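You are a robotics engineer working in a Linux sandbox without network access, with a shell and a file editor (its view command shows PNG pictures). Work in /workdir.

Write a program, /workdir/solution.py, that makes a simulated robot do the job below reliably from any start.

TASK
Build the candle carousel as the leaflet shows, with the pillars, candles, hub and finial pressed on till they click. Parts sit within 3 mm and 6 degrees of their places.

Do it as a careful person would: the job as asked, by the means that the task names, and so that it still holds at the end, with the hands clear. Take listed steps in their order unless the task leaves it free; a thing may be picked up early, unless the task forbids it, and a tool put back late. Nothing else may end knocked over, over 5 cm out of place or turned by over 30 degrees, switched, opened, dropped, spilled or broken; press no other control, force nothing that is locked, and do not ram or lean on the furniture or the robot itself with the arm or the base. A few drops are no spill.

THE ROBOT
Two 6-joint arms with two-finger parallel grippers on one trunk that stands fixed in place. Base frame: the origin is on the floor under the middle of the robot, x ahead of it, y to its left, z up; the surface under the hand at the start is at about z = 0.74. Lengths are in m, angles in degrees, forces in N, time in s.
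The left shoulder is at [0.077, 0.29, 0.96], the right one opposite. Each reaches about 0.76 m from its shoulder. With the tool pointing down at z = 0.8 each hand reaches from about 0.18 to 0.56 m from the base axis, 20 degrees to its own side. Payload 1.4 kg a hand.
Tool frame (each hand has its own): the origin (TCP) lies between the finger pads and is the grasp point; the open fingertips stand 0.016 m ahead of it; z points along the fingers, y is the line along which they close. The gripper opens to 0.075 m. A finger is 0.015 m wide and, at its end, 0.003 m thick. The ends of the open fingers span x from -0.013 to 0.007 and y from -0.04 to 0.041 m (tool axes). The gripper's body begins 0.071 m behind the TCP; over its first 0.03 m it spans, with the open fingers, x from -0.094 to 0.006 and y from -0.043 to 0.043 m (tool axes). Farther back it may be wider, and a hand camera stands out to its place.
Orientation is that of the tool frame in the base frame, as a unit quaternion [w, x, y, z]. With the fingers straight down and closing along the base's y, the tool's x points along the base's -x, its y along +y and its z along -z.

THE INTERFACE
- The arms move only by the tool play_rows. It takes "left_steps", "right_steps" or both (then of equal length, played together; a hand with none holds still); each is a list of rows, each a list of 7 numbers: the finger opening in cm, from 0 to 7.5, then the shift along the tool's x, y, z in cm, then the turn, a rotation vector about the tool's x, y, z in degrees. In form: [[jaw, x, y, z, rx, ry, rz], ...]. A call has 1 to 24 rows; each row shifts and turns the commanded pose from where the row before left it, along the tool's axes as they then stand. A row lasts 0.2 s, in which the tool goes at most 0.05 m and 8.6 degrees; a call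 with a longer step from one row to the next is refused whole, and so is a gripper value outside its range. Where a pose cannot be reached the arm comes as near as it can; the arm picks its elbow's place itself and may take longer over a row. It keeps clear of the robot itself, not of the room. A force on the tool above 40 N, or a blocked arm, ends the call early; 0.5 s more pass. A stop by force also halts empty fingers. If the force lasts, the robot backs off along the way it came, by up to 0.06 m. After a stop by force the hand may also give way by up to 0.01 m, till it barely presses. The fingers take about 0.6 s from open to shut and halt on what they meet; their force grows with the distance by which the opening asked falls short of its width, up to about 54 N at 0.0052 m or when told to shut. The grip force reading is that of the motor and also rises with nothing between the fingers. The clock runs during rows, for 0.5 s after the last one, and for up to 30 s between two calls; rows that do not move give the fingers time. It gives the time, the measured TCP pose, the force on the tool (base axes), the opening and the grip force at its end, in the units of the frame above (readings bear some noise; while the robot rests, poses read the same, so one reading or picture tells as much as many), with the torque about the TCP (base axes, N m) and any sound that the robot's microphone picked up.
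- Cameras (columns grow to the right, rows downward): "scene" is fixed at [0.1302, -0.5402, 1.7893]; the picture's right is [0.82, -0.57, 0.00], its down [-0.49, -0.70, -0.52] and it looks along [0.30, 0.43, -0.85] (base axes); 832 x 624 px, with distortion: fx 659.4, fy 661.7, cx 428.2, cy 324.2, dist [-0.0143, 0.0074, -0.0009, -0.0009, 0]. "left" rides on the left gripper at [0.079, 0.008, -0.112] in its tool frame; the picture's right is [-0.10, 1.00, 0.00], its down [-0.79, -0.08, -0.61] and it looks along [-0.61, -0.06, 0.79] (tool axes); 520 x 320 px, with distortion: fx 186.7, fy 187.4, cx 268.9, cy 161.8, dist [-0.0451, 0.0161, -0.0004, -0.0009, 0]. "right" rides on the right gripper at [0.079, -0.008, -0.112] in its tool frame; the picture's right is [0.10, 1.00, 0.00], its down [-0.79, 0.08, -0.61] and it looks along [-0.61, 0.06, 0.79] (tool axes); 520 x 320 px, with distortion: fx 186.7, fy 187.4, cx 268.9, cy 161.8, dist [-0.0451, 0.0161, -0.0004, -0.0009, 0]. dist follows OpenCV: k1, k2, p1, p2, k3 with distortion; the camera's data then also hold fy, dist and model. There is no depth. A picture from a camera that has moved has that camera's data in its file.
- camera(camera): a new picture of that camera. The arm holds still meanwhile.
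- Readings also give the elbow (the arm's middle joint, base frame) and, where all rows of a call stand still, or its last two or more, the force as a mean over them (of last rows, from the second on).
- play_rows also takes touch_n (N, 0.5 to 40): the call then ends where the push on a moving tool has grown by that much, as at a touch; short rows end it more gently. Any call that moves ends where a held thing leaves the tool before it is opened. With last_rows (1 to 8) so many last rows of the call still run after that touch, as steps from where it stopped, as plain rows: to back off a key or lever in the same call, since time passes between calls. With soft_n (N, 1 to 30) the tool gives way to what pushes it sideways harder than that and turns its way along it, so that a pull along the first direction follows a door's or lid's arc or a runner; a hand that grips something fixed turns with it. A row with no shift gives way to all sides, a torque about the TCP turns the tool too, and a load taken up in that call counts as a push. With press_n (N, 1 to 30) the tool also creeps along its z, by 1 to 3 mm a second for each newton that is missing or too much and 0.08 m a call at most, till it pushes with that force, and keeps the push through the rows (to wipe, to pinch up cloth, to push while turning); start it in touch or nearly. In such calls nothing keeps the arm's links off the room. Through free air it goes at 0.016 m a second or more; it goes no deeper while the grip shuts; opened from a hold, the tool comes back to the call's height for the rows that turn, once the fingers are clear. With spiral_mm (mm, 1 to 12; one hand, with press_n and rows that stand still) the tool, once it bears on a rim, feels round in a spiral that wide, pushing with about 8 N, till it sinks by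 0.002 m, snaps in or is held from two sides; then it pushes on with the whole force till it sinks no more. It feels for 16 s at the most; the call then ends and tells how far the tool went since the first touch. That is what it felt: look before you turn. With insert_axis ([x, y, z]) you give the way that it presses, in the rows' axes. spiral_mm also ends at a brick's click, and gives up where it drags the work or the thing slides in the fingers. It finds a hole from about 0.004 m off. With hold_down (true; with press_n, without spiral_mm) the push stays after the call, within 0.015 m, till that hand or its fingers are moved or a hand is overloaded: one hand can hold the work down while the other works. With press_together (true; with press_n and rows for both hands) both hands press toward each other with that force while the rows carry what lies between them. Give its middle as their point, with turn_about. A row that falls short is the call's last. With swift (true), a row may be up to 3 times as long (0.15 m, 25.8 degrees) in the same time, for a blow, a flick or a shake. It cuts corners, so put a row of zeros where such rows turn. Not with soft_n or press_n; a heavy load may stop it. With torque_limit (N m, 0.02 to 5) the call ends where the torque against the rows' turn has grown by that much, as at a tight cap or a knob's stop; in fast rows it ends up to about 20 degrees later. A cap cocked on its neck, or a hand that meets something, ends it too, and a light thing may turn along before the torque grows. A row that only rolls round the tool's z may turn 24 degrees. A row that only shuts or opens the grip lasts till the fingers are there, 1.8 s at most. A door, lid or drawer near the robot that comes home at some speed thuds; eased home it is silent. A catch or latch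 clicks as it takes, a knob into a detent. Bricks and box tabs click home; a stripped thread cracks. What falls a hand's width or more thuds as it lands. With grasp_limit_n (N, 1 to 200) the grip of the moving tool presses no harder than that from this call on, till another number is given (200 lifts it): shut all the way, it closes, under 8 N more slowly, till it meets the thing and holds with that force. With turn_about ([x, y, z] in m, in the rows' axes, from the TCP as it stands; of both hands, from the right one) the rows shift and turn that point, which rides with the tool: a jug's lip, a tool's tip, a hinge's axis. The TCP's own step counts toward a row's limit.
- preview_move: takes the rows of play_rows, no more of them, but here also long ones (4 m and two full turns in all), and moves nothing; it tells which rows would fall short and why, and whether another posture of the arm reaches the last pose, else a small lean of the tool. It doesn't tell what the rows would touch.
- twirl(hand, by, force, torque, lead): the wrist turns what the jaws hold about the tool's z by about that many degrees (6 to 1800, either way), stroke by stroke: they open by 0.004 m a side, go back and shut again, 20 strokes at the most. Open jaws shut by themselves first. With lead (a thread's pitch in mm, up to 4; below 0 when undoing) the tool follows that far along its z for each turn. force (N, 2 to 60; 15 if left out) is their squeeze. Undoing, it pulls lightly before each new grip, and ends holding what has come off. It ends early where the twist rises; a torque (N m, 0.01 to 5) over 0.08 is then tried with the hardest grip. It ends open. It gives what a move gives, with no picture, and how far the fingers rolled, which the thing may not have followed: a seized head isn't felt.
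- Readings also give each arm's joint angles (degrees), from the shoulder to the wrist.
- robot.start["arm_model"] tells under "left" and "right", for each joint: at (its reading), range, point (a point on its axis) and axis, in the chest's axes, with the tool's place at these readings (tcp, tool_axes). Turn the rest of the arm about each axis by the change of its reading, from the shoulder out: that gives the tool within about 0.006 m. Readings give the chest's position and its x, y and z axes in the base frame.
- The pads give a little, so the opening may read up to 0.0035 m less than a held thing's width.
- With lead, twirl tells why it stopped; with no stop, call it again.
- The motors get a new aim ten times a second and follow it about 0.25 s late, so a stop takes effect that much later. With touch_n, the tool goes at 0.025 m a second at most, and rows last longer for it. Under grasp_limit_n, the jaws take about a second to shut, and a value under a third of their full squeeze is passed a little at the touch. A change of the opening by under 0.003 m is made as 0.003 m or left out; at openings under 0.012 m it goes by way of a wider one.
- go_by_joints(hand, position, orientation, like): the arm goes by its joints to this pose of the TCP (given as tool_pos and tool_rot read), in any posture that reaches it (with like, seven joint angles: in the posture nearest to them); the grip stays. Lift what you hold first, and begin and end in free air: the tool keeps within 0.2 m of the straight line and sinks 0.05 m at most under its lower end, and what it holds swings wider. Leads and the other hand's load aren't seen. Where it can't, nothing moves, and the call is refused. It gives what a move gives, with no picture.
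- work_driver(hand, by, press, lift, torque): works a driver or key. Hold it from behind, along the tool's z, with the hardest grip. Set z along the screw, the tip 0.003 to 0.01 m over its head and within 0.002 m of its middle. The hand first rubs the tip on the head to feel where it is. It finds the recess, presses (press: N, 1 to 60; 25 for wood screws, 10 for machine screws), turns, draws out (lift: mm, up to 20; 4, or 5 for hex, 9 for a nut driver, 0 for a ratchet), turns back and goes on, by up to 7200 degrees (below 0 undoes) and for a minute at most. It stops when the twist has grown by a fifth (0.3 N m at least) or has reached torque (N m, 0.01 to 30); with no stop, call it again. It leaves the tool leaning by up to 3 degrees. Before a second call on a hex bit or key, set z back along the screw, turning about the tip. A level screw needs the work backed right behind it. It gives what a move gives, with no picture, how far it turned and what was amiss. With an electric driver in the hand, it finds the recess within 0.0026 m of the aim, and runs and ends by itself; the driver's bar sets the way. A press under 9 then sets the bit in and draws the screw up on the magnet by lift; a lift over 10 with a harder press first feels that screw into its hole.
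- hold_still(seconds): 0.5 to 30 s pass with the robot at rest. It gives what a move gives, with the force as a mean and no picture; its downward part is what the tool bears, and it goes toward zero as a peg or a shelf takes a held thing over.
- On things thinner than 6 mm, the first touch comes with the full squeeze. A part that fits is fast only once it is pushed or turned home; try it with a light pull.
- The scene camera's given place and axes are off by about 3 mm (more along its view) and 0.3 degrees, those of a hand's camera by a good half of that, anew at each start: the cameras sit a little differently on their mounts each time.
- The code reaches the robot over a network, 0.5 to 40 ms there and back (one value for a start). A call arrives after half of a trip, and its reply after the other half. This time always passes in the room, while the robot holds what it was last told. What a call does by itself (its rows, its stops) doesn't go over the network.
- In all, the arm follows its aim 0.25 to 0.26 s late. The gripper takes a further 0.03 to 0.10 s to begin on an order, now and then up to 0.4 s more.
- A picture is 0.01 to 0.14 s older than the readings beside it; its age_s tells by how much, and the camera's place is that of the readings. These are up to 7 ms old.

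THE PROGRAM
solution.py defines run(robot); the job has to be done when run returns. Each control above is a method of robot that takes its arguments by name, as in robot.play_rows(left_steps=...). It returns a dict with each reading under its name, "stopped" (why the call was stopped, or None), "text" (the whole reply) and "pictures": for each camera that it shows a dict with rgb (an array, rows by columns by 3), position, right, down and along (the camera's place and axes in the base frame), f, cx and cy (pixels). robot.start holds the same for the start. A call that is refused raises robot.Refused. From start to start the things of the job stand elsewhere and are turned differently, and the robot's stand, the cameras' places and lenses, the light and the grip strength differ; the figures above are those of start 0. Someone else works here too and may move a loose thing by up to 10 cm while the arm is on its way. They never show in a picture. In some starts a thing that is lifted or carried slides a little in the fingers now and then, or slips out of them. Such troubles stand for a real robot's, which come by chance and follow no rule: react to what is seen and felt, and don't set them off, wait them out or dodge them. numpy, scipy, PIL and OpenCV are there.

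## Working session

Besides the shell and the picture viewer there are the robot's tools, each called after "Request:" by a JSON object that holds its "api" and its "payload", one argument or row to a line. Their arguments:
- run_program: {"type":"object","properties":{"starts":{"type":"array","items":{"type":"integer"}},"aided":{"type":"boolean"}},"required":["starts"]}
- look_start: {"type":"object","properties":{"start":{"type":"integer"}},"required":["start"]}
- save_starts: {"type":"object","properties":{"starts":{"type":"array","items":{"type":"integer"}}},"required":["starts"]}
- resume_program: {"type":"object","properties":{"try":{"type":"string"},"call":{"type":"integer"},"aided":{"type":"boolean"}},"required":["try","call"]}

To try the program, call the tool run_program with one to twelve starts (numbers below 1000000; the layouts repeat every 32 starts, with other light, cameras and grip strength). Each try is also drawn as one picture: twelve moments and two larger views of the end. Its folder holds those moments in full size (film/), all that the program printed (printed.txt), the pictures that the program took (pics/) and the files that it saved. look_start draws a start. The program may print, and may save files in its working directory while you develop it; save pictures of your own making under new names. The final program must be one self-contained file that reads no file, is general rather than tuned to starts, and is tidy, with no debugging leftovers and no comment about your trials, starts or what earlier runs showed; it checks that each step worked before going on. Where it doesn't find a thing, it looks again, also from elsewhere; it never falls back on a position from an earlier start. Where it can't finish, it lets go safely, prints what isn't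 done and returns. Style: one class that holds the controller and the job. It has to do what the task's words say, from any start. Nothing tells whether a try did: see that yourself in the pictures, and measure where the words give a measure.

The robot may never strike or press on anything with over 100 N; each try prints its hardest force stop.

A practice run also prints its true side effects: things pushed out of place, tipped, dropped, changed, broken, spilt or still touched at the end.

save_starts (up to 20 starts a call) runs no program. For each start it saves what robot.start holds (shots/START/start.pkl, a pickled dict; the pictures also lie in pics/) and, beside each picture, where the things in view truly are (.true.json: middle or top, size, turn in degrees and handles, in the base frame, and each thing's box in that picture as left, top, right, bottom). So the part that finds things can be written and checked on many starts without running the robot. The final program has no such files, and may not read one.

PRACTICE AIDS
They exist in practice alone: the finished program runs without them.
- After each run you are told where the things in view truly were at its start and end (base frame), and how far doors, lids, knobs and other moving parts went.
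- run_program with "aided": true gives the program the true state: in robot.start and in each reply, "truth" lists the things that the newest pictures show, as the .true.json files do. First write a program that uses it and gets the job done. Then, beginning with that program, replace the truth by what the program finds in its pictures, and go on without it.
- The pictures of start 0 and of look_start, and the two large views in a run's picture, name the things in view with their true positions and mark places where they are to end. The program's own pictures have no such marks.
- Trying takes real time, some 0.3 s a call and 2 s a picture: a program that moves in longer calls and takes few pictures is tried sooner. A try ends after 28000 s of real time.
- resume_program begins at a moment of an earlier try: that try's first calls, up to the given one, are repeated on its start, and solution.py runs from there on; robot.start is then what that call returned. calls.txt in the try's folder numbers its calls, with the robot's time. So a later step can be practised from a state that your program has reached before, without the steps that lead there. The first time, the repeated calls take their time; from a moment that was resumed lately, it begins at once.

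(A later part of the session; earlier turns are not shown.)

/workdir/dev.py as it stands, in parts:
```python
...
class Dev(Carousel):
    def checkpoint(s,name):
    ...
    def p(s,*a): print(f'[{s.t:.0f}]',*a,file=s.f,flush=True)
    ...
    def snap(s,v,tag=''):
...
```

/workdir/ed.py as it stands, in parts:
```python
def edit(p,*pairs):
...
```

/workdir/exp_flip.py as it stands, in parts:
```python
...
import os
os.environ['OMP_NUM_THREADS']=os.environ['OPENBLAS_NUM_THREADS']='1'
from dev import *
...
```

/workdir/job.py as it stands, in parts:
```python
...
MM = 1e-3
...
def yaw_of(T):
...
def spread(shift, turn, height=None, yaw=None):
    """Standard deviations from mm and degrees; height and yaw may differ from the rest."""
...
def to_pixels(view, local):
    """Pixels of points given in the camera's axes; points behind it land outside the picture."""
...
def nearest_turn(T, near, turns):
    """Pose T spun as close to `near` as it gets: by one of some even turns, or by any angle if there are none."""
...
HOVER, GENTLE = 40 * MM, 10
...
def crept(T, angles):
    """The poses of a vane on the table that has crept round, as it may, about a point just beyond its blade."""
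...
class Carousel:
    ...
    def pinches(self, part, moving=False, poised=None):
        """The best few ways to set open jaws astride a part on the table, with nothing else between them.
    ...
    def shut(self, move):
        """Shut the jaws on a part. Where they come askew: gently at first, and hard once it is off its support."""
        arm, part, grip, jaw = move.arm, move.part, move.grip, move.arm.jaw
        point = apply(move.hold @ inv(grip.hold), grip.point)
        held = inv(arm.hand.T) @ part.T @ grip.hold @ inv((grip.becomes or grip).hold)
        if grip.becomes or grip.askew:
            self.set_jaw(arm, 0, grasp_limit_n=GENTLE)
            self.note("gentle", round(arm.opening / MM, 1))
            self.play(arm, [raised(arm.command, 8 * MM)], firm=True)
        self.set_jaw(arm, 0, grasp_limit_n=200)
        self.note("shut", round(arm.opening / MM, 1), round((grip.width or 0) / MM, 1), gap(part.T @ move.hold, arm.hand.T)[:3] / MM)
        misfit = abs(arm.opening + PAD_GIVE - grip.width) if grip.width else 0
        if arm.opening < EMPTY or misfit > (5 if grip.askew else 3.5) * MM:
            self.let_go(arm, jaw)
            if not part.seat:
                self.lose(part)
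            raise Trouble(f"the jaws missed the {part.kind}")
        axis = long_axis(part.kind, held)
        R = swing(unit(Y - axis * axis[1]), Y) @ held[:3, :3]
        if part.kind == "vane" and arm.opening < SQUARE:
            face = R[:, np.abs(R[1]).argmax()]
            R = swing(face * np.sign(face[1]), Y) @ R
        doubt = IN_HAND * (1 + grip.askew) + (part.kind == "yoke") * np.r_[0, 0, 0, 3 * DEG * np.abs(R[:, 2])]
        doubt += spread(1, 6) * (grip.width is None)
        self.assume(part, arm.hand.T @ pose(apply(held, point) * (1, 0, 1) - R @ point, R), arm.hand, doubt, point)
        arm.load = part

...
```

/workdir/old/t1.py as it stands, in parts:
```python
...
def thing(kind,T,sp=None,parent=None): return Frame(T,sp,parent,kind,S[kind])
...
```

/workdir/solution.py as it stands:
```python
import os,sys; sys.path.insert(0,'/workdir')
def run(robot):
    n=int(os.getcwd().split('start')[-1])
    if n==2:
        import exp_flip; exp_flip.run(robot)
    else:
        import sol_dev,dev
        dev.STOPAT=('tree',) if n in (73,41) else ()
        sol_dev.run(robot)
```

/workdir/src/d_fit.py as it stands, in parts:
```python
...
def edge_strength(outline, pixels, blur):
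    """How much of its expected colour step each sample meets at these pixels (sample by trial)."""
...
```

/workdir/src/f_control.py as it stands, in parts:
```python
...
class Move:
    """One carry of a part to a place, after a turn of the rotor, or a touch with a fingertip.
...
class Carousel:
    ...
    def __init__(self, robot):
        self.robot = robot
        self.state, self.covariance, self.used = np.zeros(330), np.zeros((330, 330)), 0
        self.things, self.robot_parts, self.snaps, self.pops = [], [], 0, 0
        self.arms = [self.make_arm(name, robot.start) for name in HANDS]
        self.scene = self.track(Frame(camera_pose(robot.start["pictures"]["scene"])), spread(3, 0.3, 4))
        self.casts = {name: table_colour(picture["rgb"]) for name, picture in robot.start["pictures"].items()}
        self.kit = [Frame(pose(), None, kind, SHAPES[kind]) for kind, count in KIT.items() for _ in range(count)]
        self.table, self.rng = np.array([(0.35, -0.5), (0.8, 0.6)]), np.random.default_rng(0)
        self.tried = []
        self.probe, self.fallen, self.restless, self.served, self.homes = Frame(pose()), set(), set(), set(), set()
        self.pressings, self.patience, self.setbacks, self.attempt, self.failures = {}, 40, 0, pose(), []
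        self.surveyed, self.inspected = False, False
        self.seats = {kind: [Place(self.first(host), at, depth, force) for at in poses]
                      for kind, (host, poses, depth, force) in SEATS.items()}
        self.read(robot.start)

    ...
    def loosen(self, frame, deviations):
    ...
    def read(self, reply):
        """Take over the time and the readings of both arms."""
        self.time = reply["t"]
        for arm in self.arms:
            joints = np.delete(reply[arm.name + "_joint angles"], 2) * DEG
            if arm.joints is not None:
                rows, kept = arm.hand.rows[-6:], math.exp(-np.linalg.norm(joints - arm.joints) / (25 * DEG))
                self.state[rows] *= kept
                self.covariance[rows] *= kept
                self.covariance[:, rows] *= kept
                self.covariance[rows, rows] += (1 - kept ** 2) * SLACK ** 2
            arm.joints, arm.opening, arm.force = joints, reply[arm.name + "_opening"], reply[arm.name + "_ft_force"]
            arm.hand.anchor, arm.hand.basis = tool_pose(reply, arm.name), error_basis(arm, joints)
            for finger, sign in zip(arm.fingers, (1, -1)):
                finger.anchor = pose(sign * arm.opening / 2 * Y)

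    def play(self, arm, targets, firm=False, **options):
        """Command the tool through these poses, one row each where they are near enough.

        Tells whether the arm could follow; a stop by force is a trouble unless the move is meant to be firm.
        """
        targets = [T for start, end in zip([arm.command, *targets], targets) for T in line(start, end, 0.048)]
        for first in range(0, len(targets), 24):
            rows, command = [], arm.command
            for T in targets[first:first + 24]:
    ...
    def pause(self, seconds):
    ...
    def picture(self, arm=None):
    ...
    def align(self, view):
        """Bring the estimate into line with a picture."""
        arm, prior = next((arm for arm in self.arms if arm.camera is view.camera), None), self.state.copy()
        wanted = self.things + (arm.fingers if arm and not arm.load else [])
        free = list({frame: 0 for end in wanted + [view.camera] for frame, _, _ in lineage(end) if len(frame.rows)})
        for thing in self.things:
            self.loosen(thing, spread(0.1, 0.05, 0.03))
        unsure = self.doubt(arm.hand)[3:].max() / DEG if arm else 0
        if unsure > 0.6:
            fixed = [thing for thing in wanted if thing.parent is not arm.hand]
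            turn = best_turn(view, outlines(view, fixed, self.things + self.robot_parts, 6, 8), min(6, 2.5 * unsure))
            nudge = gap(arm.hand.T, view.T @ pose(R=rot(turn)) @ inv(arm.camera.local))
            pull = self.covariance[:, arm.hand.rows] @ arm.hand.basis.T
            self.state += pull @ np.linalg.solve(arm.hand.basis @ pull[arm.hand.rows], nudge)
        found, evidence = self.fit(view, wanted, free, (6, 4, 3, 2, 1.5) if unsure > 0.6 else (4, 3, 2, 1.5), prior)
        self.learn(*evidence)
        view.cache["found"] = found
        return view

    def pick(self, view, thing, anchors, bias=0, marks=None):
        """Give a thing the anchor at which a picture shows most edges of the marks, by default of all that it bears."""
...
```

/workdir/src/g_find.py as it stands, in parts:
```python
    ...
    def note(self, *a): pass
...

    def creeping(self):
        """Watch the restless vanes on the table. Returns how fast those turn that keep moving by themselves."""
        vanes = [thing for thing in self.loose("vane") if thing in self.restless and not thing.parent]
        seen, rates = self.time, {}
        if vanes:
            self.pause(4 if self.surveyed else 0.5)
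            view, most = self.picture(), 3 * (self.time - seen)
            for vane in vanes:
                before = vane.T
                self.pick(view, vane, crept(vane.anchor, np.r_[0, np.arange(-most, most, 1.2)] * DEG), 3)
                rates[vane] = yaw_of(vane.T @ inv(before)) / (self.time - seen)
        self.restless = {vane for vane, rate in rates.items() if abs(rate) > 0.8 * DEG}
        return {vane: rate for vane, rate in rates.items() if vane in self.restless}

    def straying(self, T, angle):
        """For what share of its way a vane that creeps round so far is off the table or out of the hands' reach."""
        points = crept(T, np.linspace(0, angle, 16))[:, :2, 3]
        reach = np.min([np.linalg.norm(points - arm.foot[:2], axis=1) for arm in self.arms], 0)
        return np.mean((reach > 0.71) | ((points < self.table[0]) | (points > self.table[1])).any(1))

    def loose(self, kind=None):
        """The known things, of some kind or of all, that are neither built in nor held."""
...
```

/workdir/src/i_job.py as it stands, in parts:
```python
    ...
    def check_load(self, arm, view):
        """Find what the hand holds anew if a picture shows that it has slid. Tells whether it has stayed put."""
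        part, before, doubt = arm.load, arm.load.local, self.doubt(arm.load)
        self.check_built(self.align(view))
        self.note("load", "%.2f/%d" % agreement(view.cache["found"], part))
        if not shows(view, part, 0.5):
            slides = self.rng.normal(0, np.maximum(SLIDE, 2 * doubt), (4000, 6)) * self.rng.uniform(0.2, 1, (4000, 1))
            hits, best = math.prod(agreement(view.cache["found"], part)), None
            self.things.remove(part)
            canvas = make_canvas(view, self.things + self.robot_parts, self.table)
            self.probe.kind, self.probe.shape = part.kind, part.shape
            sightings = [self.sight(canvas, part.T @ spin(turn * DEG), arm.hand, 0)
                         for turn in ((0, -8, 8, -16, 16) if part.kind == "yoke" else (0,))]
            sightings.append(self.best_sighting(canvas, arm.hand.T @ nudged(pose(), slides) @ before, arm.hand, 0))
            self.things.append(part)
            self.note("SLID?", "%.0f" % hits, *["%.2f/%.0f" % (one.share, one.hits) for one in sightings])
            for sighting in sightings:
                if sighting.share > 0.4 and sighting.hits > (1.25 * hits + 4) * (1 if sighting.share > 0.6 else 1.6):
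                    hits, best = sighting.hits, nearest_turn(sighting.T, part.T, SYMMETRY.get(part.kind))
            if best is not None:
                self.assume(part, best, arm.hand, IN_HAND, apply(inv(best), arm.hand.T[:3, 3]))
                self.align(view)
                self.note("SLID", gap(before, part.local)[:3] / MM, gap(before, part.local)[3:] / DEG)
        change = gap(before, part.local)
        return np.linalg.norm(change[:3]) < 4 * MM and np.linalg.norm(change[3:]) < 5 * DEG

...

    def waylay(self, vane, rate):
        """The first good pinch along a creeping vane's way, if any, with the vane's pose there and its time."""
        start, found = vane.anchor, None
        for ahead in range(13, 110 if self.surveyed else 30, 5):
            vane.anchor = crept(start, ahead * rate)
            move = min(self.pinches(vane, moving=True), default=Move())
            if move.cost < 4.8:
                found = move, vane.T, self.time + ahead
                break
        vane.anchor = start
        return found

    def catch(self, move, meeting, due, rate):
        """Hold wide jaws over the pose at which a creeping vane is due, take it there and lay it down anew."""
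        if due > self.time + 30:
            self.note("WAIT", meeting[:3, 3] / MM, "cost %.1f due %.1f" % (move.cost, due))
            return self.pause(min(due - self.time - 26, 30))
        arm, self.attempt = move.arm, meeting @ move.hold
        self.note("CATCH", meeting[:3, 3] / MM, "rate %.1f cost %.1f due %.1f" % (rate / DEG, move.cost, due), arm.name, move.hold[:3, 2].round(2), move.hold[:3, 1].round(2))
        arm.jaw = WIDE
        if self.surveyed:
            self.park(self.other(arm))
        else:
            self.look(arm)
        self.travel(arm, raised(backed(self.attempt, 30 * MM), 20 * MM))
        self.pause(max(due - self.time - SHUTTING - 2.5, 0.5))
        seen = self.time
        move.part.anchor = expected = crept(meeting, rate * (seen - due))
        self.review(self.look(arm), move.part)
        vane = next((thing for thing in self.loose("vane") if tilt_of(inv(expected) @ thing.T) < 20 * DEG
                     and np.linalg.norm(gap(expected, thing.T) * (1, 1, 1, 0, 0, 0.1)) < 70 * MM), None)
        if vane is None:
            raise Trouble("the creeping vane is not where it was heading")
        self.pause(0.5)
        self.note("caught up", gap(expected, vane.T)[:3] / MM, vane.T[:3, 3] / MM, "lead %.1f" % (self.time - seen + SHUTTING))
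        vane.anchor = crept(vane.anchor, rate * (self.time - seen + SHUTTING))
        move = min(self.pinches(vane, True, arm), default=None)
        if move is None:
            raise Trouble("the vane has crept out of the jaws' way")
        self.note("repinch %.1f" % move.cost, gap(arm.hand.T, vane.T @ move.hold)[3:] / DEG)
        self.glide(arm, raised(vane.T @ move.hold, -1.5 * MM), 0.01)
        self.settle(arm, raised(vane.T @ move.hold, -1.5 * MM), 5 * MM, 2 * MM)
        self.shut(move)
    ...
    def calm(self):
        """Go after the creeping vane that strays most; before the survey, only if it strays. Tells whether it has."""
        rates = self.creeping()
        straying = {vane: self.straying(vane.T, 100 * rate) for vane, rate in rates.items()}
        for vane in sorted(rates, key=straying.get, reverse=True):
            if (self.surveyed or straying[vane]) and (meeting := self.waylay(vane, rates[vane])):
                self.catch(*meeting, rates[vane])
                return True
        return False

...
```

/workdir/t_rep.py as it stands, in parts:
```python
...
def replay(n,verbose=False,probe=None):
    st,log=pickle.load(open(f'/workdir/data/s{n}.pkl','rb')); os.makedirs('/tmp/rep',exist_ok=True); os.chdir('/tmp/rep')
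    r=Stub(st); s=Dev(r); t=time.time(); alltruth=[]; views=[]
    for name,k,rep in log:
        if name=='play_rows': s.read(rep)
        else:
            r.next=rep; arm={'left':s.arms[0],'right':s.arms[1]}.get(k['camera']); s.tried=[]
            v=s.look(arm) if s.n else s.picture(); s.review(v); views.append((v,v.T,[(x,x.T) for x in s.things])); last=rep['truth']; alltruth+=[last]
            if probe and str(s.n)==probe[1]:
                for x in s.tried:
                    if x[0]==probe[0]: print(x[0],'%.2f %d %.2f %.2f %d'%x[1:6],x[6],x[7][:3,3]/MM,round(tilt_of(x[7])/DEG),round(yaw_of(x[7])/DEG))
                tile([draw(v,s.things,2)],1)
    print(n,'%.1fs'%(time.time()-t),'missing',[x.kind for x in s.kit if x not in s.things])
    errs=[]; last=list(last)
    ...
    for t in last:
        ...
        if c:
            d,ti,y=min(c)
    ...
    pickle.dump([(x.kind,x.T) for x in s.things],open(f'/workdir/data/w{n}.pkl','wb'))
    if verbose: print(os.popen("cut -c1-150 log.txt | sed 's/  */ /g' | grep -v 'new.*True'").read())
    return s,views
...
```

View /workdir/v/m.png

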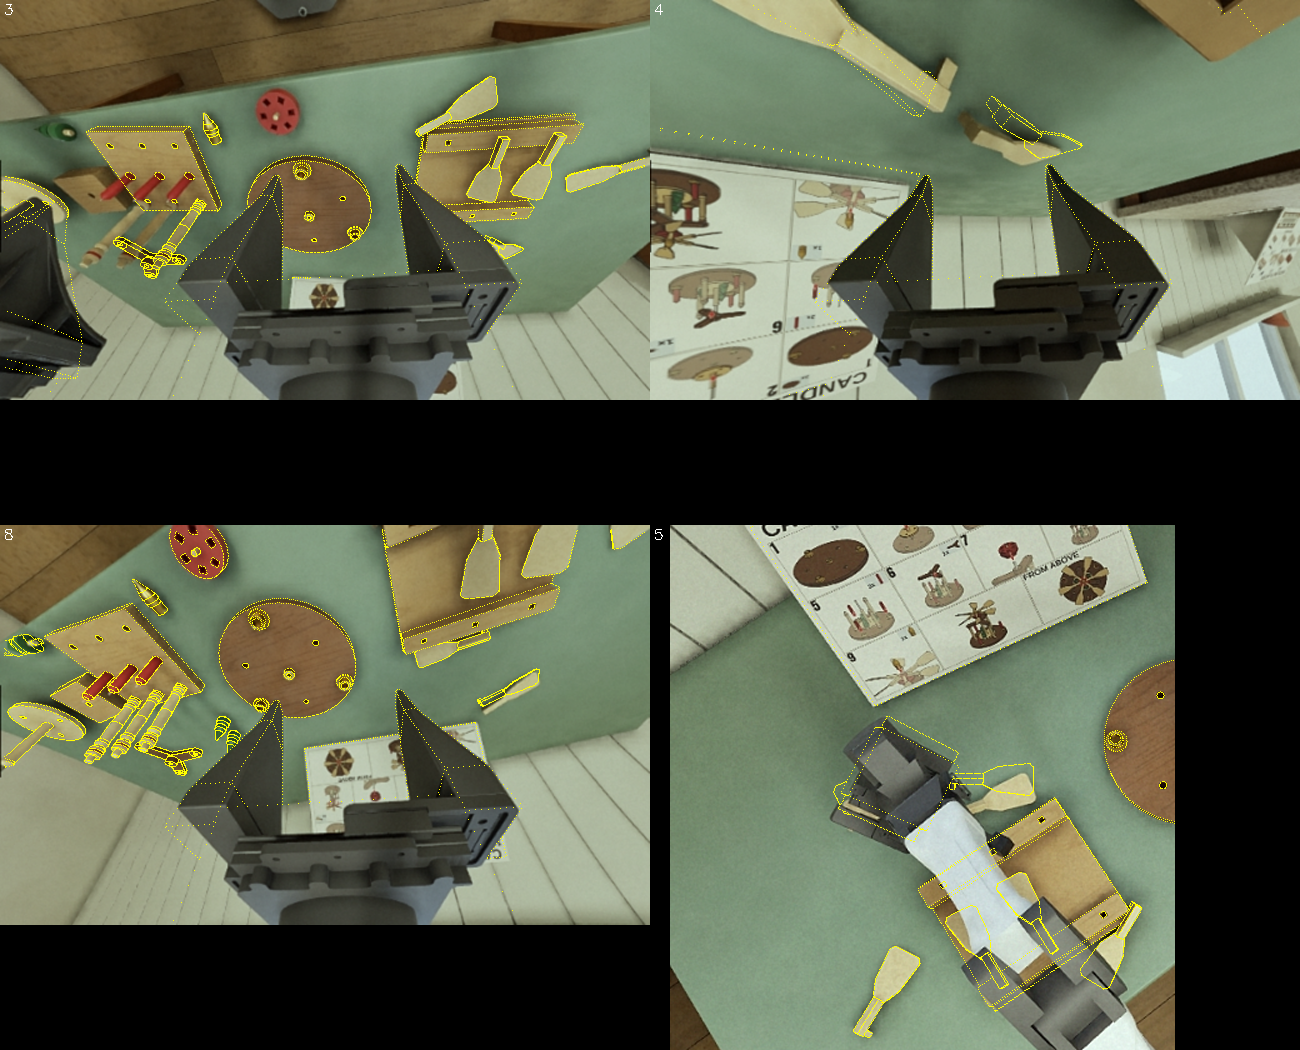

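```bash
cd /workdir && export OMP_NUM_THREADS=1; grep -n "def best_turn" -A22 src/d_fit.py; grep -n "def spread" -A4 src/*.py; grep -n "restless" src/*.py dev.py
```

```text
145:def best_turn(view, found, degrees):
146-    """The turn of the camera about its own axes at which the outlines meet most edges."""
147-    local = [apply(inv(view.T) @ o.thing.T, o.points) for o in found]
148-    ticks = np.arange(-degrees, degrees + 0.01, 0.6)
149-    turns = np.array([(a, b, c) for a in ticks for b in ticks if a * a + b * b <= degrees ** 2 + 0.1
150-                      for c in (-0.4 * degrees, 0, 0.4 * degrees)]) * DEG
151-    matrices = Rotation.from_rotvec(turns).as_matrix()
152-    merit = sum(np.clip(edge_strength(o, to_pixels(view, np.einsum("nj,tjk->ntk", points, matrices)), 1.5),
153-                        0, 0.7).sum(0) for o, points in zip(found, local))
154-    return turns[(merit * (1 - 0.15 * (turns ** 2).sum(1) / (degrees * DEG) ** 2)).argmax()]
src/c_camera.py:30:def spread(shift, turn, height=None, yaw=None):
src/c_camera.py-31-    """Standard deviations from mm and degrees; height and yaw may differ from the rest."""
src/c_camera.py-32-    return np.array([shift * MM, shift * MM, (shift if height is None else height) * MM,
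src/c_camera.py-33-                     turn * DEG, turn * DEG, (turn if yaw is None else yaw) * DEG])
src/c_camera.py-34-
src/f_control.py:85:        self.probe, self.fallen, self.restless, self.served, self.homes = Frame(pose()), set(), set(), set(), set()
src/g_find.py:130:            self.restless.add(thing)
src/g_find.py:180:        """Watch the restless vanes on the table. Returns how fast those turn that keep moving by themselves."""
src/g_find.py:181:        vanes = [thing for thing in self.loose("vane") if thing in self.restless and not thing.parent]
src/g_find.py:190:        self.restless = {vane for vane, rate in rates.items() if abs(rate) > 0.8 * DEG}
src/g_find.py:191:        return {vane: rate for vane, rate in rates.items() if vane in self.restless}
src/i_job.py:219:            self.restless.add(part)
src/i_job.py:468:        parts = [part for part in parts if part not in self.restless]
dev.py:65:        for k,v in dict(surveyed=True,inspected=False,time=0,restless=set(),homes=set(),attempt=pose(),failures=[]).items(): s.__dict__.setdefault(k,v)
```

```bash
cd /workdir && export OMP_NUM_THREADS=1 && python3 - <<'E'
from ed import edit
edit('d_fit.py',
('''    merit = sum(np.clip(edge_strength(o, to_pixels(view, np.einsum("nj,tjk->ntk", points, matrices)), 1.5),
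                        0, 0.7).sum(0) for o, points in zip(found, local))
''','''    merit = 1 + sum(np.clip(edge_strength(o, to_pixels(view, np.einsum("nj,tjk->ntk", points, matrices)), 1.5),
                            0, 0.7).sum(0) for o, points in zip(found, local))
'''))
edit('f_control.py',
('''        self.surveyed, self.inspected = False, False
''','''        self.surveyed, self.inspected, self.time, self.rates = False, False, robot.start["t"], {}
'''),
('''        self.time = reply["t"]
''','''        self.rates = {vane: rate for vane, rate in self.rates.items() if vane in self.adrift()}
        self.creep(reply["t"] - self.time)
        self.time = reply["t"]
'''),
('''    def play(self, arm, targets, firm=False, **options):''',
'''    def adrift(self):
        """The vanes on the table that have moved lately and may go on creeping."""
        return [vane for vane in self.loose("vane") if vane in self.restless and not vane.parent]

    def creep(self, seconds):
        """Take the creeping vanes to go on for so long."""
        for vane, rate in self.rates.items():
            vane.anchor = crept(vane.anchor, rate * seconds)

    def play(self, arm, targets, firm=False, **options):'''),
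('''            self.loosen(thing, spread(0.1, 0.05, 0.03))
''','''            self.loosen(thing, spread(4, 0, 0, 2) if thing in self.adrift() else spread(0.1, 0.05, 0.03))
'''),
('''            fixed = [thing for thing in wanted if thing.parent is not arm.hand]
''','''            fixed = [thing for thing in wanted if thing.parent is not arm.hand and thing not in self.adrift()]
'''))
edit('g_find.py',
('''            self.restless.add(thing)
''','''            self.restless.add(thing)
            self.rates.pop(thing, None)
'''),
(('    def creeping(self):','    def straying('),'''    def watch(self):
        """Measure how fast those vanes turn that keep moving by themselves."""
        before, seen, rates = {vane: vane.T for vane in self.adrift()}, self.time, {}
        if before:
            self.pause(4 if self.surveyed else 0.5)
            view, most = self.picture(), 3 * (self.time - seen)
            for vane, T in before.items():
                self.pick(view, vane, crept(vane.anchor, np.r_[0, np.arange(-most, most, 1.2)] * DEG), 3)
                rates[vane] = yaw_of(vane.T @ inv(T)) / (self.time - seen)
        self.rates = {vane: rate for vane, rate in rates.items() if abs(rate) > 0.8 * DEG}
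        self.restless = set(self.rates)

'''))
edit('i_job.py',
(('    def waylay(','    def catch('),'''    def waylay(self, vane):
        """The first good pinch along a creeping vane's way, if any, with the vane's pose there and its time."""
        for ahead in range(13, 110 if self.surveyed else 30, 5):
            self.creep(ahead)
            move, meeting = min(self.pinches(vane, moving=True), default=Move()), vane.T
            self.creep(-ahead)
            if move.cost < 4.8:
                return move, meeting, self.time + ahead
        return None

'''),
('def catch(self, move, meeting, due, rate):','def catch(self, move, meeting, due):'),
('''        arm, self.attempt = move.arm, meeting @ move.hold
''','''        arm, rate, self.attempt = move.arm, self.rates[move.part], meeting @ move.hold
'''),
('''        seen = self.time
        move.part.anchor = expected = crept(meeting, rate * (seen - due))
''','''        seen, expected = self.time, move.part.T
'''),
('''        self.pause(0.5)
        self.note("caught up"''','''        self.rates.pop(vane, None)
        self.pause(0.5)
        self.note("caught up"'''),
('''        rates = self.creeping()
        straying = {vane: self.straying(vane.T, 100 * rate) for vane, rate in rates.items()}
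        for vane in sorted(rates, key=straying.get, reverse=True):
            if (self.surveyed or straying[vane]) and (meeting := self.waylay(vane, rates[vane])):
                self.catch(*meeting, rates[vane])
''','''        self.watch()
        straying = {vane: self.straying(vane.T, 100 * rate) for vane, rate in self.rates.items()}
        for vane in sorted(straying, key=straying.get, reverse=True):
            if (self.surveyed or straying[vane]) and (meeting := self.waylay(vane)):
                self.catch(*meeting)
'''),
('''            for sighting in sightings:
                if sighting.share > 0.4 and sighting.hits > (1.25 * hits + 4) * (1 if sighting.share > 0.6 else 1.6):
                    hits, best = sighting.hits, nearest_turn(sighting.T, part.T, SYMMETRY.get(part.kind))
''','''            for sighting in sightings:
                if sighting.share > 0.4 and sighting.hits > (1.25 * hits + 8) * (1 if sighting.share > 0.6 else 1.5):
                    best = nearest_turn(sighting.T, part.T, SYMMETRY.get(part.kind))
                    hits = sighting.hits
                hits = max(hits, sighting.hits * (sighting.share > 0.4))
'''))
E
sed -n '/def catch/,/def turn_rotor/p' src/i_job.py
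```

```text
    def catch(self, move, meeting, due):
        """Hold wide jaws over the pose at which a creeping vane is due, take it there and lay it down anew."""
        if due > self.time + 30:
            self.note("WAIT", meeting[:3, 3] / MM, "cost %.1f due %.1f" % (move.cost, due))
            return self.pause(min(due - self.time - 26, 30))
        arm, rate, self.attempt = move.arm, self.rates[move.part], meeting @ move.hold
        self.note("CATCH", meeting[:3, 3] / MM, "rate %.1f cost %.1f due %.1f" % (rate / DEG, move.cost, due), arm.name, move.hold[:3, 2].round(2), move.hold[:3, 1].round(2))
        arm.jaw = WIDE
        if self.surveyed:
            self.park(self.other(arm))
        else:
            self.look(arm)
        self.travel(arm, raised(backed(self.attempt, 30 * MM), 20 * MM))
        self.pause(max(due - self.time - SHUTTING - 2.5, 0.5))
        seen, expected = self.time, move.part.T
        self.review(self.look(arm), move.part)
        vane = next((thing for thing in self.loose("vane") if tilt_of(inv(expected) @ thing.T) < 20 * DEG
                     and np.linalg.norm(gap(expected, thing.T) * (1, 1, 1, 0, 0, 0.1)) < 70 * MM), None)
        if vane is None:
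            raise Trouble("the creeping vane is not where it was heading")
        self.rates.pop(vane, None)
        self.pause(0.5)
        self.note("caught up", gap(expected, vane.T)[:3] / MM, vane.T[:3, 3] / MM, "lead %.1f" % (self.time - seen + SHUTTING))
        vane.anchor = crept(vane.anchor, rate * (self.time - seen + SHUTTING))
        move = min(self.pinches(vane, True, arm), default=None)
        if move is None:
            raise Trouble("the vane has crept out of the jaws' way")
        self.note("repinch %.1f" % move.cost, gap(arm.hand.T, vane.T @ move.hold)[3:] / DEG)
        self.glide(arm, raised(vane.T @ move.hold, -1.5 * MM), 0.01)
        self.settle(arm, raised(vane.T @ move.hold, -1.5 * MM), 5 * MM, 2 * MM)
        self.shut(move)
        self.lift(arm, False)
        self.park(self.other(arm))
        self.review(self.look())
        self.deliver(arm, self.plan_pinch(vane, self.solids(vane), [move]).place)

    def calm(self):
        """Go after the creeping vane that strays most; before the survey, only if it strays. Tells whether it has."""
        self.watch()
        straying = {vane: self.straying(vane.T, 100 * rate) for vane, rate in self.rates.items()}
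        for vane in sorted(straying, key=straying.get, reverse=True):
            if (self.surveyed or straying[vane]) and (meeting := self.waylay(vane)):
                self.catch(*meeting)
                return True
        return False

    def turn_rotor(self, kind, turn):
```

```bash
cd /workdir && export OMP_NUM_THREADS=1 && python3 - <<'E'
from ed import edit
edit('i_job.py',('''                    hits = sighting.hits
''',''))
E
sed -i 's/dict(surveyed=True,inspected=False,time=0,/dict(rates={},surveyed=True,inspected=False,time=0,/' dev.py
python3 build.py; python3 t_mock.py 3 2>&1 | tail -3; grep -v "LOOK\|CHECKPOINT\|^$" runs/062_start2/log.txt | grep "FLIP\|NOW\|TROUBLE\|close\|noplan\|MOVE" | sed 's/  */ /g' | cut -c1-170 | head -50; for s in 41 73; do grep "CATCH\|caught\|TROUBLE\|repinch\|RELEASED" runs/062_start$s/log.txt | sed 's/  */ /g' | cut -c1-150; done
```

```text
Not done: 1 x turntable not built in, 3 x tree not built in, 3 x pillar not built in, 3 x candle not built in, 1 x yoke not built in, 1 x hub not built in, 6 x vane not built in, 1 x finial not built in
3 2 8.2
[70] FLIP UP 0 [315.1 502.7 752.9] [ 1. 0.2 -0.1] 12
[70] MOVE vane left cost 16.0 from [315.1 502.7 752.9] to table [416.9 537.7 849. ] grip [22. 0. 5.4] [ 0.8 0.2 -0.6] askew turns 0.026 [-0. 0.9 0.3]
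[128] NOW True [303.5 538.5 750.1] z [0.32, 0.61, 0.73]
[148] close: upright [0.34, 0.58, 0.74]
[148] FLIP UP 1 [303.2 539.1 750. ] [ 0.9 -0.4 -0.1] 12
[148] MOVE vane left cost 15.3 from [303.2 539.1 750. ] to table [416.9 537.7 849. ] grip [22. 0. 5.4] [ 0.7 0.4 -0.6] askew turns 0.075 [0.1 0.7 0.7]
[194] NOW True [373.7 514.7 752.4] z [-0.33, 0.4, 0.86]
[212] close: upright [-0.33, 0.4, 0.86]
[212] FLIP UP 2 [590.1 489.3 751.9] [ 0.3 1. -0.1] 12
[212] MOVE vane left cost 21.5 from [590.1 489.3 751.9] to table [517. 245.1 752.3] grip [22. 0. 5.4] [ 0.7 0.3 -0.6] askew turns 0.075 [-0. 0.9 0.5]
[233] TROUBLE there is no place for the vane
[268] NOW True [551.6 458.6 752.6] z [-0.43, 0.29, 0.85]
[283] close: upright [-0.43, 0.29, 0.85]
[283] FLIP UP 3 [373.8 515.3 752.3] [ 0.6 0.8 -0.1] 12
[283] MOVE vane left cost 14.0 from [373.8 515.3 752.3] to table [416.9 537.7 849. ] grip [22. 0. 5.4] [ 0.8 0.2 -0.5] askew turns 0.075 [0.1 0.8 0.5]
[325] NOW True [341.7 613.8 754.2] z [-0.32, -0.39, -0.86]
[325] FLIP BACK
[325] MOVE vane left cost 13.5 from [341.7 613.8 754.2] to table [416.9 537.7 847.5] grip [22. 0. 5.4] [ 0.7 -0.4 0.6] askew turns 0.075 [-0.1 -0.9 -0.5]
[367] TROUBLE there is no place for the vane
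[383] TROUBLE there is no place for the vane
[425] NOW True [534. -76.5 751.7] z [0.51, 0.03, 0.86]
[443] TROUBLE the vane lies otherwise than expected
[443] NOW True [540.3 -75.2 755.4] z [-0.5, -0.07, -0.86]
[443] FLIP BACK
[443] MOVE vane left cost 13.8 from [540.3 -75.2 755.4] to table [416.9 537.7 847.5] grip [22. 0. 5.4] [ 0.7 -0.3 0.6] askew turns 0.045 [ 0. -0.9 -0.5]
[476] TROUBLE there is no place for the vane
[489] TROUBLE there is no place for the vane
[0] CATCH [682. 362.2 752.6] rate 2.1 cost 3.2 due 27.9 left [ 0.6 -0. -0.8] [0.7 0.6 0.5]
[22] caught up [ 0. -0.1 -0.4] [661.2 370.7 752.2] lead 8.1
[22] repinch 7.9 [ -0.3 -0.9 -14.9]
[36] TROUBLE the jaws missed the vane
[150] RELEASED turntable 0.92/151 [-0.1 0. -0.6] tilt 0.2
[0] CATCH [689.9 365. 752.1] rate 2.2 cost 3.8 due 27.8 left [ 0.5 -0.1 -0.8] [0.7 0.5 0.4]
[22] caught up [-0.5 0. -1. ] [667.1 372.4 751.1] lead 7.9
[22] TROUBLE the vane has crept out of the jaws' way
[88] CATCH [625.7 568.1 751.6] rate 2.2 cost 4.3 due 144.2 left [ 0.5 0.8 -0.3] [-0.8 0.6 0.2]
[131] caught up [-0.1 0.1 0.8] [653.8 594.2 752.4] lead 7.3
[131] repinch 4.4 [-0.1 -0.1 -0.9]
[149] TROUBLE the jaws missed the vane
[194] RELEASED turntable 0.86/163 [-0.1 0. 0.3] tilt 0.3
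```

```bash
cd /workdir && for f in runs/05[4-7]_*/log.txt runs/062_*/log.txt; do awk -v f=${f:5:12} '/CATCH/{c=1; printf "%s %s", f, $0; next} c&&/gentle|shut|repinch/{printf " |%s", $0} c&&/TROUBLE|RELEASED/{print " ||" $0; c=0}' $f; done | sed 's/  */ /g; s/\[[0-9]*\] //g; s/left.*\] |/ |/' | cut -c1-190; grep -n -A14 "repinch" runs/062_start41/log.txt runs/062_start73/log.txt | grep -v "^--" | cut -d/ -f3- | sed 's/  */ /g' | cut -c1-160
```

```text
054_start19/ CATCH [654.3 299. 753.3] rate 2.1 cost 3.2 (' ||RELEASED vane 0.12/51 [-1.1 4.6 -0.7] tilt 1.3
054_start25/ CATCH [709.5 393.8 751.9] rate 2.2 cost inf None054_start25/ CATCH [577.7 316.7 752.3] rate 2.2 cost 2.3 (' ||RELEASED vane 0.74/97 [-0.7 3.1 1.4] tilt 0.8
054_start25/ CATCH [883.8 378.5 753. ] rate 2.1 cost inf None054_start41/ CATCH [622.1 404.7 752.3] rate 2.2 cost 1.9 (' ||TROUBLE the jaws do not seem to hold the vane
054_start73/ CATCH [620.4 408.5 753. ] rate 2.2 cost 1.7 (' ||TROUBLE the jaws do not seem to hold the vane
054_start80/ CATCH [826.3 259.9 752.1] rate 2.1 cost inf None054_start89/ CATCH [709. 389.5 752.9] rate 2.1 cost inf None054_start89/ CATCH [576.4 310.5 753.2] rate 2.2 cost 1.8 (' ||RELEASE
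054_start89/ CATCH [915.3 410.9 751.4] rate 2.4 cost inf None055_start19/ CATCH [732.9 247.3 753.2] rate 2.2 cost 7.6 due 29.7  ||TROUBLE the jaws missed the vane
055_start25/ CATCH [622.5 207.3 752.3] rate 2.2 cost 6.5 due 35.7  ||RELEASED vane 0.84/80 [-0.6 -2.8 -1.6] tilt 0.5
055_start73/ CATCH [676.5 369.4 753. ] rate 2.2 cost 2.8 due 24.3  ||TROUBLE the vane has crept out of the jaws' way
055_start73/ CATCH [598.7 455.7 752.8] rate 2.2 cost 0.6 due 170.3  ||RELEASED vane 0.14/31 [0.1 0.1 7.3] tilt 0.6
055_start80/ CATCH [704.4 479.3 753.1] rate 2.1 cost 3.3 due 102.3  ||RELEASED vane 0.51/67 [2.2 1.5 1.5] tilt 0.6
055_start89/ CATCH [604.2 221.6 753.2] rate 2.2 cost 4.6 due 30.1  ||RELEASED vane 0.78/106 [-1.5 2. 0.9] tilt 0.6
057_start104 CATCH [657.6 433.1 751.9] rate 2.2 cost 2.5 due 21.3  ||RELEASED vane 0.24/126 [ 3.3 -3.3 -2.1] tilt 2.0
057_start105 CATCH [650.3 383.8 751.9] rate 2.1 cost 1.6 due 20.4  ||TROUBLE the vane has crept out of the jaws' way
057_start105 CATCH [624.5 566.4 752.4] rate 2.3 cost 3.8 due 145.0  ||TROUBLE the vane has crept out of the jaws' way
057_start105 CATCH [597.8 515.2 752.9] rate 2.2 cost 0.6 due 159.2  ||RELEASED vane 0.26/72 [-6.8 4.7 0.9] tilt 1.2
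057_start105 CATCH [438.4 506.3 752.9] rate 2.1 cost 3.9 due 203.3  ||TROUBLE there is no place for the vane
062_start105 CATCH [681.8 368.7 752.3] rate 2.1 cost 3.3 due 28.4  ||TROUBLE the vane has crept out of the jaws' way
062_start105 CATCH [581.4 517. 752.3] rate 2.2 cost 0.9 due 1112.1  ||RELEASED vane 0.13/143 [4.7 4.2 1.8] tilt 1.3
062_start203 CATCH [215.6 574. 752.4] rate 2.2 cost 0.3 due 29.1  ||RELEASED vane 0.97/205 [3.8 0.8 0.9] tilt 0.5
062_start206 CATCH [737.3 510.3 750.5] rate 2.2 cost 3.5 due 33.4  ||TROUBLE the vane has crept out of the jaws' way
062_start219 CATCH [685.4 157.6 752.3] rate 2.2 cost 2.2 due 29.1  ||TROUBLE the jaws missed the vane
062_start41/ CATCH [682. 362.2 752.6] rate 2.1 cost 3.2 due 27.9  ||TROUBLE the jaws missed the vane
062_start73/ CATCH [689.9 365. 752.1] rate 2.2 cost 3.8 due 27.8  ||TROUBLE the vane has crept out of the jaws' way
062_start73/ CATCH [625.7 568.1 751.6] rate 2.2 cost 4.3 due 144.2  ||TROUBLE the jaws missed the vane
log.txt:33:[22] repinch 7.9 [ -0.3 -0.9 -14.9]
log.txt-34-[32] gentle 0.8
log.txt-35-[34] shut 0.8 0.0 [-2.5 -0.6 -3.7]
log.txt-36-[36] TROUBLE the jaws missed the vane
log.txt-37-
log.txt-38-[36] CHECKPOINT c15 call 15 real 68 robot 16
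log.txt-39-[36] STEP survey
log.txt-40-[36] LOOK 5 scene moved [ 0.9 0.8 0.1 -0. 0. -0. ] 1.75s vane 0.53/82 vane 0.01/68
log.txt-41-[36] SIGHT hub 1.18 new [321.9 32.2 740.2] False 
log.txt-42-[36] DOUBT vane 0.53/82 0.71 0.98 [396.1 336.8 764.3]
log.txt-43-[36] DOUBT vane 0.01/68 -0.71 0.96 [664.8 319. 752.6]
log.txt-44-[36] SIGHT vane 1.25 was 0.01 [573.6 348.7 756.8] False [-91.2 29.8 4.2]
log.txt-45-[36] SIGHT vane 0.88 was 0.53 [405.6 324.7 775.5] False [ 9.4 -12.1 11.1]
log.txt-46-[36] pick vane [0. 0. 0. 0. 0. 0.] 3 0 42
log.txt-47-[36] pick vane [0. 0. 0. 0. 0. 0.] 3 0 43
log.txt:92:[131] repinch 4.4 [-0.1 -0.1 -0.9]
log.txt-93-[145] gentle 0.0
log.txt-94-[146] shut 0.0 0.0 [-3.3 -0.4 -1.6]
log.txt-95-[149] TROUBLE the jaws missed the vane
log.txt-96-
log.txt-97-[149] CHECKPOINT c54 call 54 real 195 robot 61
log.txt-98-[149] STEP turntable
log.txt-99-[149] LOOK 21 scene moved [ 0.2 0. 0. -0. 0. -0. ] 4.41s 
log.txt-100-[149] SIGHT vane 1.18 new [653.9 560.6 753.1] False 
log.txt-101-[149] pick vane [0. 0. 0. 0. 0. 0.] 3 0 37
log.txt-102-[149] MOVE turntable right cost 1.1 from [ 413.6 -466.2 739.5] to base [513.3 37.3 744.4] grip [ 0. 0. 100.] [-0.5 0. -0.9] [0. 1. 0.]
log.txt-103-[167] LOOK 23 right moved [ 0.6 -1.8 -0.7 0.1 -0.1 -0.1] 1.55s 
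log.txt-104-[167] confirm turntable 0.87/152 True [-0. 0. 0.1] [-0. -0. 0.]
log.txt-105-[170] LOOK 24 right moved [ 0.7 2. -0.6 0.3 -0. 0.2] 1.61s 
log.txt-106-[173] shut 14.1 14.2 [-0.4 -1.1 -0. ]
```

```bash
cd /workdir && cat > exp_catch.py <<'E'
import sys; sys.path.insert(0,'/workdir')
import os
os.environ['OMP_NUM_THREADS']=os.environ['OPENBLAS_NUM_THREADS']='1'
from dev import *
import dev,job,traceback
dev.STOPAT=('turntable',)
class Exp(Dev):
    catching=False
    def shot(s,arm,tag):
        v=s.picture(arm); s.snap(v); tr=[t for t in s.robot.last.get('truth',[]) if 'vane' in str(t.get('name',t))]
        s.p('SHOT',v.cache['n'],tag,'t',s.time,'hand',arm.hand.T[:3,3]/MM,'w %.1f'%(arm.opening/MM),arm.force)
    def catch(s,*a):
        s.catching=True
        try: super().catch(*a)
        finally: s.catching=False
    def set_jaw(s,arm,jaw,**o):
        if s.catching and o.get('grasp_limit_n')==GENTLE: s.shot(arm,'before')
        super().set_jaw(arm,jaw,**o)
        if s.catching and o.get('grasp_limit_n')==GENTLE: s.shot(arm,'after')
    def pinches(s,part,moving=False,poised=None):
        r=super().pinches(part,moving,poised)
        if poised and (not r or r[0].cost>5): s.checkpoint('p%d'%s.robot.calls); s.p('POOR',s.kit.index(part))
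        return r
def run(robot):
    s=Exp(robot); s.verbose=False; job.print=lambda *a:None
    try: s.run()
    except Halt as h: pass
    except Exception: s.p(traceback.format_exc()); print(traceback.format_exc()[-400:])
E
cp exp_catch.py solution.py
```

```text
(no output)
```

Request:
{"api": "run_program", "payload": {
  "starts": [41,73,105,219,206],
  "aided": true
}}

```text
start 41: the program ran to its end; ended at 97 s after 47 calls; force stops 0; side effects: none; picture: runs/063_start41/film.png
truly, at the start (base frame, m): carousel base middle [0.514, 0.035, 0.756], turned -95.0 degrees; turntable middle [0.413, -0.467, 0.838], turned -63.0 degrees; fir tree middle [0.568, -0.164, 0.771], turned 24.0 degrees; fir tree middle [0.304, -0.32, 0.751], turned 176.0 degrees; fir tree middle [0.614, -0.175, 0.771], turned -170.0 degrees; three-armed yoke middle [0.629, -0.374, 0.752], turned -6.0 degrees; vane middle [0.451, 0.411, 0.767], turned -3.0 degrees; vane middle [0.448, 0.336, 0.767], turned -3.0 degrees; vane middle [0.352, 0.272, 0.747], turned 108.0 degrees; vane middle [0.648, 0.468, 0.747], turned 14.0 degrees; vane middle [0.484, 0.543, 0.747], turned -63.0 degrees; vane middle [0.656, 0.246, 0.747], turned -159.0 degrees; pillar middle [0.457, -0.153, 0.825], turned -98.0 degrees; candle middle [0.403, -0.146, 0.783], turned -98.0 degrees; pillar middle [0.45, -0.205, 0.825], turned -98.0 degrees; candle middle [0.396, -0.198, 0.783], turned -98.0 degrees
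truly, at the end (base frame, m): carousel base middle [0.514, 0.035, 0.756], turned -95.0 degrees; turntable middle [0.413, -0.467, 0.838], turned -63.0 degrees; fir tree middle [0.568, -0.164, 0.771], turned 24.0 degrees; fir tree middle [0.304, -0.32, 0.751], turned 176.0 degrees; fir tree middle [0.614, -0.175, 0.771], turned -170.0 degrees; three-armed yoke middle [0.629, -0.374, 0.752], turned -6.0 degrees; vane middle [0.451, 0.411, 0.767], turned -3.0 degrees; vane middle [0.448, 0.336, 0.767], turned -3.0 degrees; vane middle [0.357, 0.274, 0.747], turned 112.0 degrees; vane middle [0.785, 0.352, 0.747], turned 104.0 degrees; vane middle [0.484, 0.543, 0.747], turned -63.0 degrees; vane middle [0.581, 0.3, 0.747], turned -86.0 degrees; pillar middle [0.457, -0.153, 0.825], turned -98.0 degrees; candle middle [0.403, -0.146, 0.783], turned -98.0 degrees; pillar middle [0.45, -0.205, 0.825], turned -98.0 degrees; candle middle [0.396, -0.198, 0.783], turned -98.0 degrees

start 73: the program ran to its end; ended at 87 s after 46 calls; force stops 0; side effects: none; picture: runs/063_start73/film.png
truly, at the start (base frame, m): carousel base middle [0.514, 0.035, 0.756], turned -95.0 degrees; turntable middle [0.413, -0.467, 0.838], turned -63.0 degrees; fir tree middle [0.568, -0.164, 0.771], turned 24.0 degrees; fir tree middle [0.304, -0.32, 0.751], turned 176.0 degrees; fir tree middle [0.614, -0.175, 0.771], turned -170.0 degrees; three-armed yoke middle [0.629, -0.374, 0.752], turned -6.0 degrees; vane middle [0.451, 0.411, 0.767], turned -3.0 degrees; vane middle [0.448, 0.336, 0.767], turned -3.0 degrees; vane middle [0.355, 0.273, 0.747], turned 110.0 degrees; vane middle [0.648, 0.465, 0.747], turned 17.0 degrees; vane middle [0.484, 0.543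, 0.747], turned -63.0 degrees; vane middle [0.655, 0.249, 0.747], turned -157.0 degrees; pillar middle [0.457, -0.153, 0.825], turned -98.0 degrees; candle middle [0.403, -0.146, 0.783], turned -98.0 degrees; pillar middle [0.45, -0.205, 0.825], turned -98.0 degrees; candle middle [0.396, -0.198, 0.783], turned -98.0 degrees
truly, at the end (base frame, m): carousel base middle [0.514, 0.035, 0.756], turned -95.0 degrees; turntable middle [0.413, -0.467, 0.838], turned -63.0 degrees; fir tree middle [0.568, -0.164, 0.771], turned 24.0 degrees; fir tree middle [0.304, -0.32, 0.751], turned 176.0 degrees; fir tree middle [0.614, -0.175, 0.771], turned -170.0 degrees; three-armed yoke middle [0.629, -0.374, 0.752], turned -6.0 degrees; vane middle [0.451, 0.411, 0.767], turned -3.0 degrees; vane middle [0.448, 0.336, 0.767], turned -3.0 degrees; vane middle [0.357, 0.274, 0.747], turned 112.0 degrees; vane middle [0.704, 0.404, 0.747], turned 29.0 degrees; vane middle [0.484, 0.543, 0.747], turned -63.0 degrees; vane middle [0.581, 0.3, 0.747], turned -86.0 degrees; pillar middle [0.457, -0.153, 0.825], turned -98.0 degrees; candle middle [0.403, -0.146, 0.783], turned -98.0 degrees; pillar middle [0.45, -0.205, 0.825], turned -98.0 degrees; candle middle [0.396, -0.198, 0.783], turned -98.0 degrees

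start 105: the program ran to its end; ended at 134 s after 76 calls; force stops 0; side effects: none; picture: runs/063_start105/film.png
truly, at the start (base frame, m): carousel base middle [0.514, 0.035, 0.756], turned -95.0 degrees; turntable middle [0.413, -0.467, 0.838], turned -63.0 degrees; fir tree middle [0.568, -0.164, 0.771], turned 24.0 degrees; fir tree middle [0.304, -0.32, 0.751], turned 176.0 degrees; fir tree middle [0.614, -0.175, 0.771], turned -170.0 degrees; three-armed yoke middle [0.629, -0.374, 0.752], turned -6.0 degrees; vane middle [0.451, 0.411, 0.767], turned -3.0 degrees; vane middle [0.447, 0.336, 0.767], turned -3.0 degrees; vane middle [0.351, 0.272, 0.747], turned 107.0 degrees; vane middle [0.647, 0.469, 0.747], turned 14.0 degrees; vane middle [0.484, 0.544, 0.747], turned -63.0 degrees; vane middle [0.656, 0.246, 0.747], turned -159.0 degrees; pillar middle [0.457, -0.153, 0.825], turned -98.0 degrees; candle middle [0.403, -0.146, 0.783], turned -98.0 degrees; pillar middle [0.451, -0.205, 0.825], turned -98.0 degrees; candle middle [0.396, -0.198, 0.783], turned -98.0 degrees
truly, at the end (base frame, m): carousel base middle [0.514, 0.035, 0.756], turned -95.0 degrees; turntable middle [0.413, -0.467, 0.838], turned -63.0 degrees; fir tree middle [0.568, -0.164, 0.771], turned 24.0 degrees; fir tree middle [0.304, -0.32, 0.751], turned 176.0 degrees; fir tree middle [0.614, -0.175, 0.771], turned -170.0 degrees; three-armed yoke middle [0.629, -0.374, 0.752], turned -6.0 degrees; vane middle [0.451, 0.411, 0.767], turned -3.0 degrees; vane middle [0.447, 0.336, 0.767], turned -3.0 degrees; vane middle [0.356, 0.274, 0.747], turned 111.0 degrees; vane middle [0.443, 0.261, 0.767], turned -3.0 degrees; vane middle [0.484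, 0.544, 0.747], turned -63.0 degrees; vane middle [0.581, 0.3, 0.747], turned -86.0 degrees; pillar middle [0.457, -0.153, 0.825], turned -98.0 degrees; candle middle [0.403, -0.146, 0.783], turned -98.0 degrees; pillar middle [0.451, -0.205, 0.825], turned -98.0 degrees; candle middle [0.396, -0.198, 0.783], turned -98.0 degrees

start 219: the program ran to its end; ended at 97 s after 51 calls; force stops 0; side effects: none; picture: runs/063_start219/film.png
truly, at the start (base frame, m): carousel base middle [0.437, 0.013, 0.756], turned -85.0 degrees; turntable middle [0.219, -0.403, 0.83], turned -27.0 degrees; fir tree middle [0.264, 0.047, 0.771], turned 109.0 degrees; fir tree middle [0.218, 0.008, 0.771], turned -33.0 degrees; fir tree middle [0.226, -0.23, 0.771], turned -49.0 degrees; three-armed yoke middle [0.536, -0.278, 0.752], turned -31.0 degrees; vane middle [0.348, 0.349, 0.767], turned -1.0 degrees; vane middle [0.346, 0.274, 0.767], turned -1.0 degrees; vane middle [0.344, 0.199, 0.767], turned -1.0 degrees; vane middle [0.605, 0.233, 0.747], turned 41.0 degrees; vane middle [0.219, 0.313, 0.747], turned 114.0 degrees; vane middle [0.459, 0.495, 0.747], turned -174.0 degrees; pillar middle [0.373, -0.178, 0.825], turned -90.0 degrees; candle middle [0.318, -0.178, 0.783], turned -90.0 degrees; pillar middle [0.373, -0.23, 0.825], turned -90.0 degrees; candle middle [0.318, -0.23, 0.783], turned -90.0 degrees
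truly, at the end (base frame, m): carousel base middle [0.437, 0.013, 0.756], turned -85.0 degrees; turntable middle [0.219, -0.403, 0.83], turned -27.0 degrees; fir tree middle [0.264, 0.047, 0.771], turned 109.0 degrees; fir tree middle [0.218, 0.008, 0.771], turned -33.0 degrees; fir tree middle [0.226, -0.23, 0.771], turned -49.0 degrees; three-armed yoke middle [0.536, -0.278, 0.752], turned -31.0 degrees; vane middle [0.348, 0.349, 0.767], turned -1.0 degrees; vane middle [0.346, 0.274, 0.767], turned -1.0 degrees; vane middle [0.344, 0.199, 0.767], turned -1.0 degrees; vane middle [0.546, 0.512, 0.747], turned -175.0 degrees; vane middle [0.219, 0.313, 0.747], turned 114.0 degrees; vane middle [0.312, 0.457, 0.747], turned 30.0 degrees; pillar middle [0.373, -0.178, 0.825], turned -90.0 degrees; candle middle [0.318, -0.178, 0.783], turned -90.0 degrees; pillar middle [0.373, -0.23, 0.825], turned -90.0 degrees; candle middle [0.318, -0.23, 0.783], turned -90.0 degrees

start 206: the program ran to its end; ended at 120 s after 57 calls; force stops 0; side effects: none; picture: runs/063_start206/film.png
truly, at the start (base frame, m): carousel base middle [0.44, 0.01, 0.756], turned -97.0 degrees; turntable middle [0.263, -0.421, 0.83], turned -94.0 degrees; fir tree middle [0.58, -0.206, 0.771], turned 12.0 degrees; fir tree middle [0.521, -0.218, 0.771], turned -1.0 degrees; fir tree middle [0.448, -0.452, 0.771], turned -40.0 degrees; three-armed yoke middle [0.624, -0.359, 0.752], turned -126.0 degrees; vane middle [0.387, 0.406, 0.751], turned 97.0 degrees; vane middle [0.376, 0.244, 0.762], turned 93.0 degrees; vane middle [0.569, 0.472, 0.747], turned 44.0 degrees; vane middle [0.716, 0.386, 0.747], turned 155.0 degrees; vane middle [0.556, 0.279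, 0.767], turned -1.0 degrees; vane middle [0.555, 0.204, 0.767], turned -1.0 degrees; pillar middle [0.457, -0.195, 0.825], turned -107.0 degrees; candle middle [0.404, -0.179, 0.783], turned -107.0 degrees; pillar middle [0.442, -0.245, 0.825], turned -107.0 degrees; candle middle [0.389, -0.229, 0.783], turned -107.0 degrees
truly, at the end (base frame, m): carousel base middle [0.44, 0.01, 0.756], turned -97.0 degrees; turntable middle [0.263, -0.421, 0.83], turned -94.0 degrees; fir tree middle [0.58, -0.206, 0.771], turned 12.0 degrees; fir tree middle [0.521, -0.218, 0.771], turned -1.0 degrees; fir tree middle [0.448, -0.452, 0.771], turned -40.0 degrees; three-armed yoke middle [0.624, -0.359, 0.752], turned -126.0 degrees; vane middle [0.387, 0.406, 0.751], turned 97.0 degrees; vane middle [0.376, 0.244, 0.762], turned 93.0 degrees; vane middle [0.569, 0.472, 0.747], turned 44.0 degrees; vane middle [0.412, 0.528, 0.747], turned 145.0 degrees; vane middle [0.556, 0.279, 0.767], turned -1.0 degrees; vane middle [0.555, 0.204, 0.767], turned -1.0 degrees; pillar middle [0.457, -0.195, 0.825], turned -107.0 degrees; candle middle [0.404, -0.179, 0.783], turned -107.0 degrees; pillar middle [0.442, -0.245, 0.825], turned -107.0 degrees; candle middle [0.389, -0.229, 0.783], turned -107.0 degrees
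```

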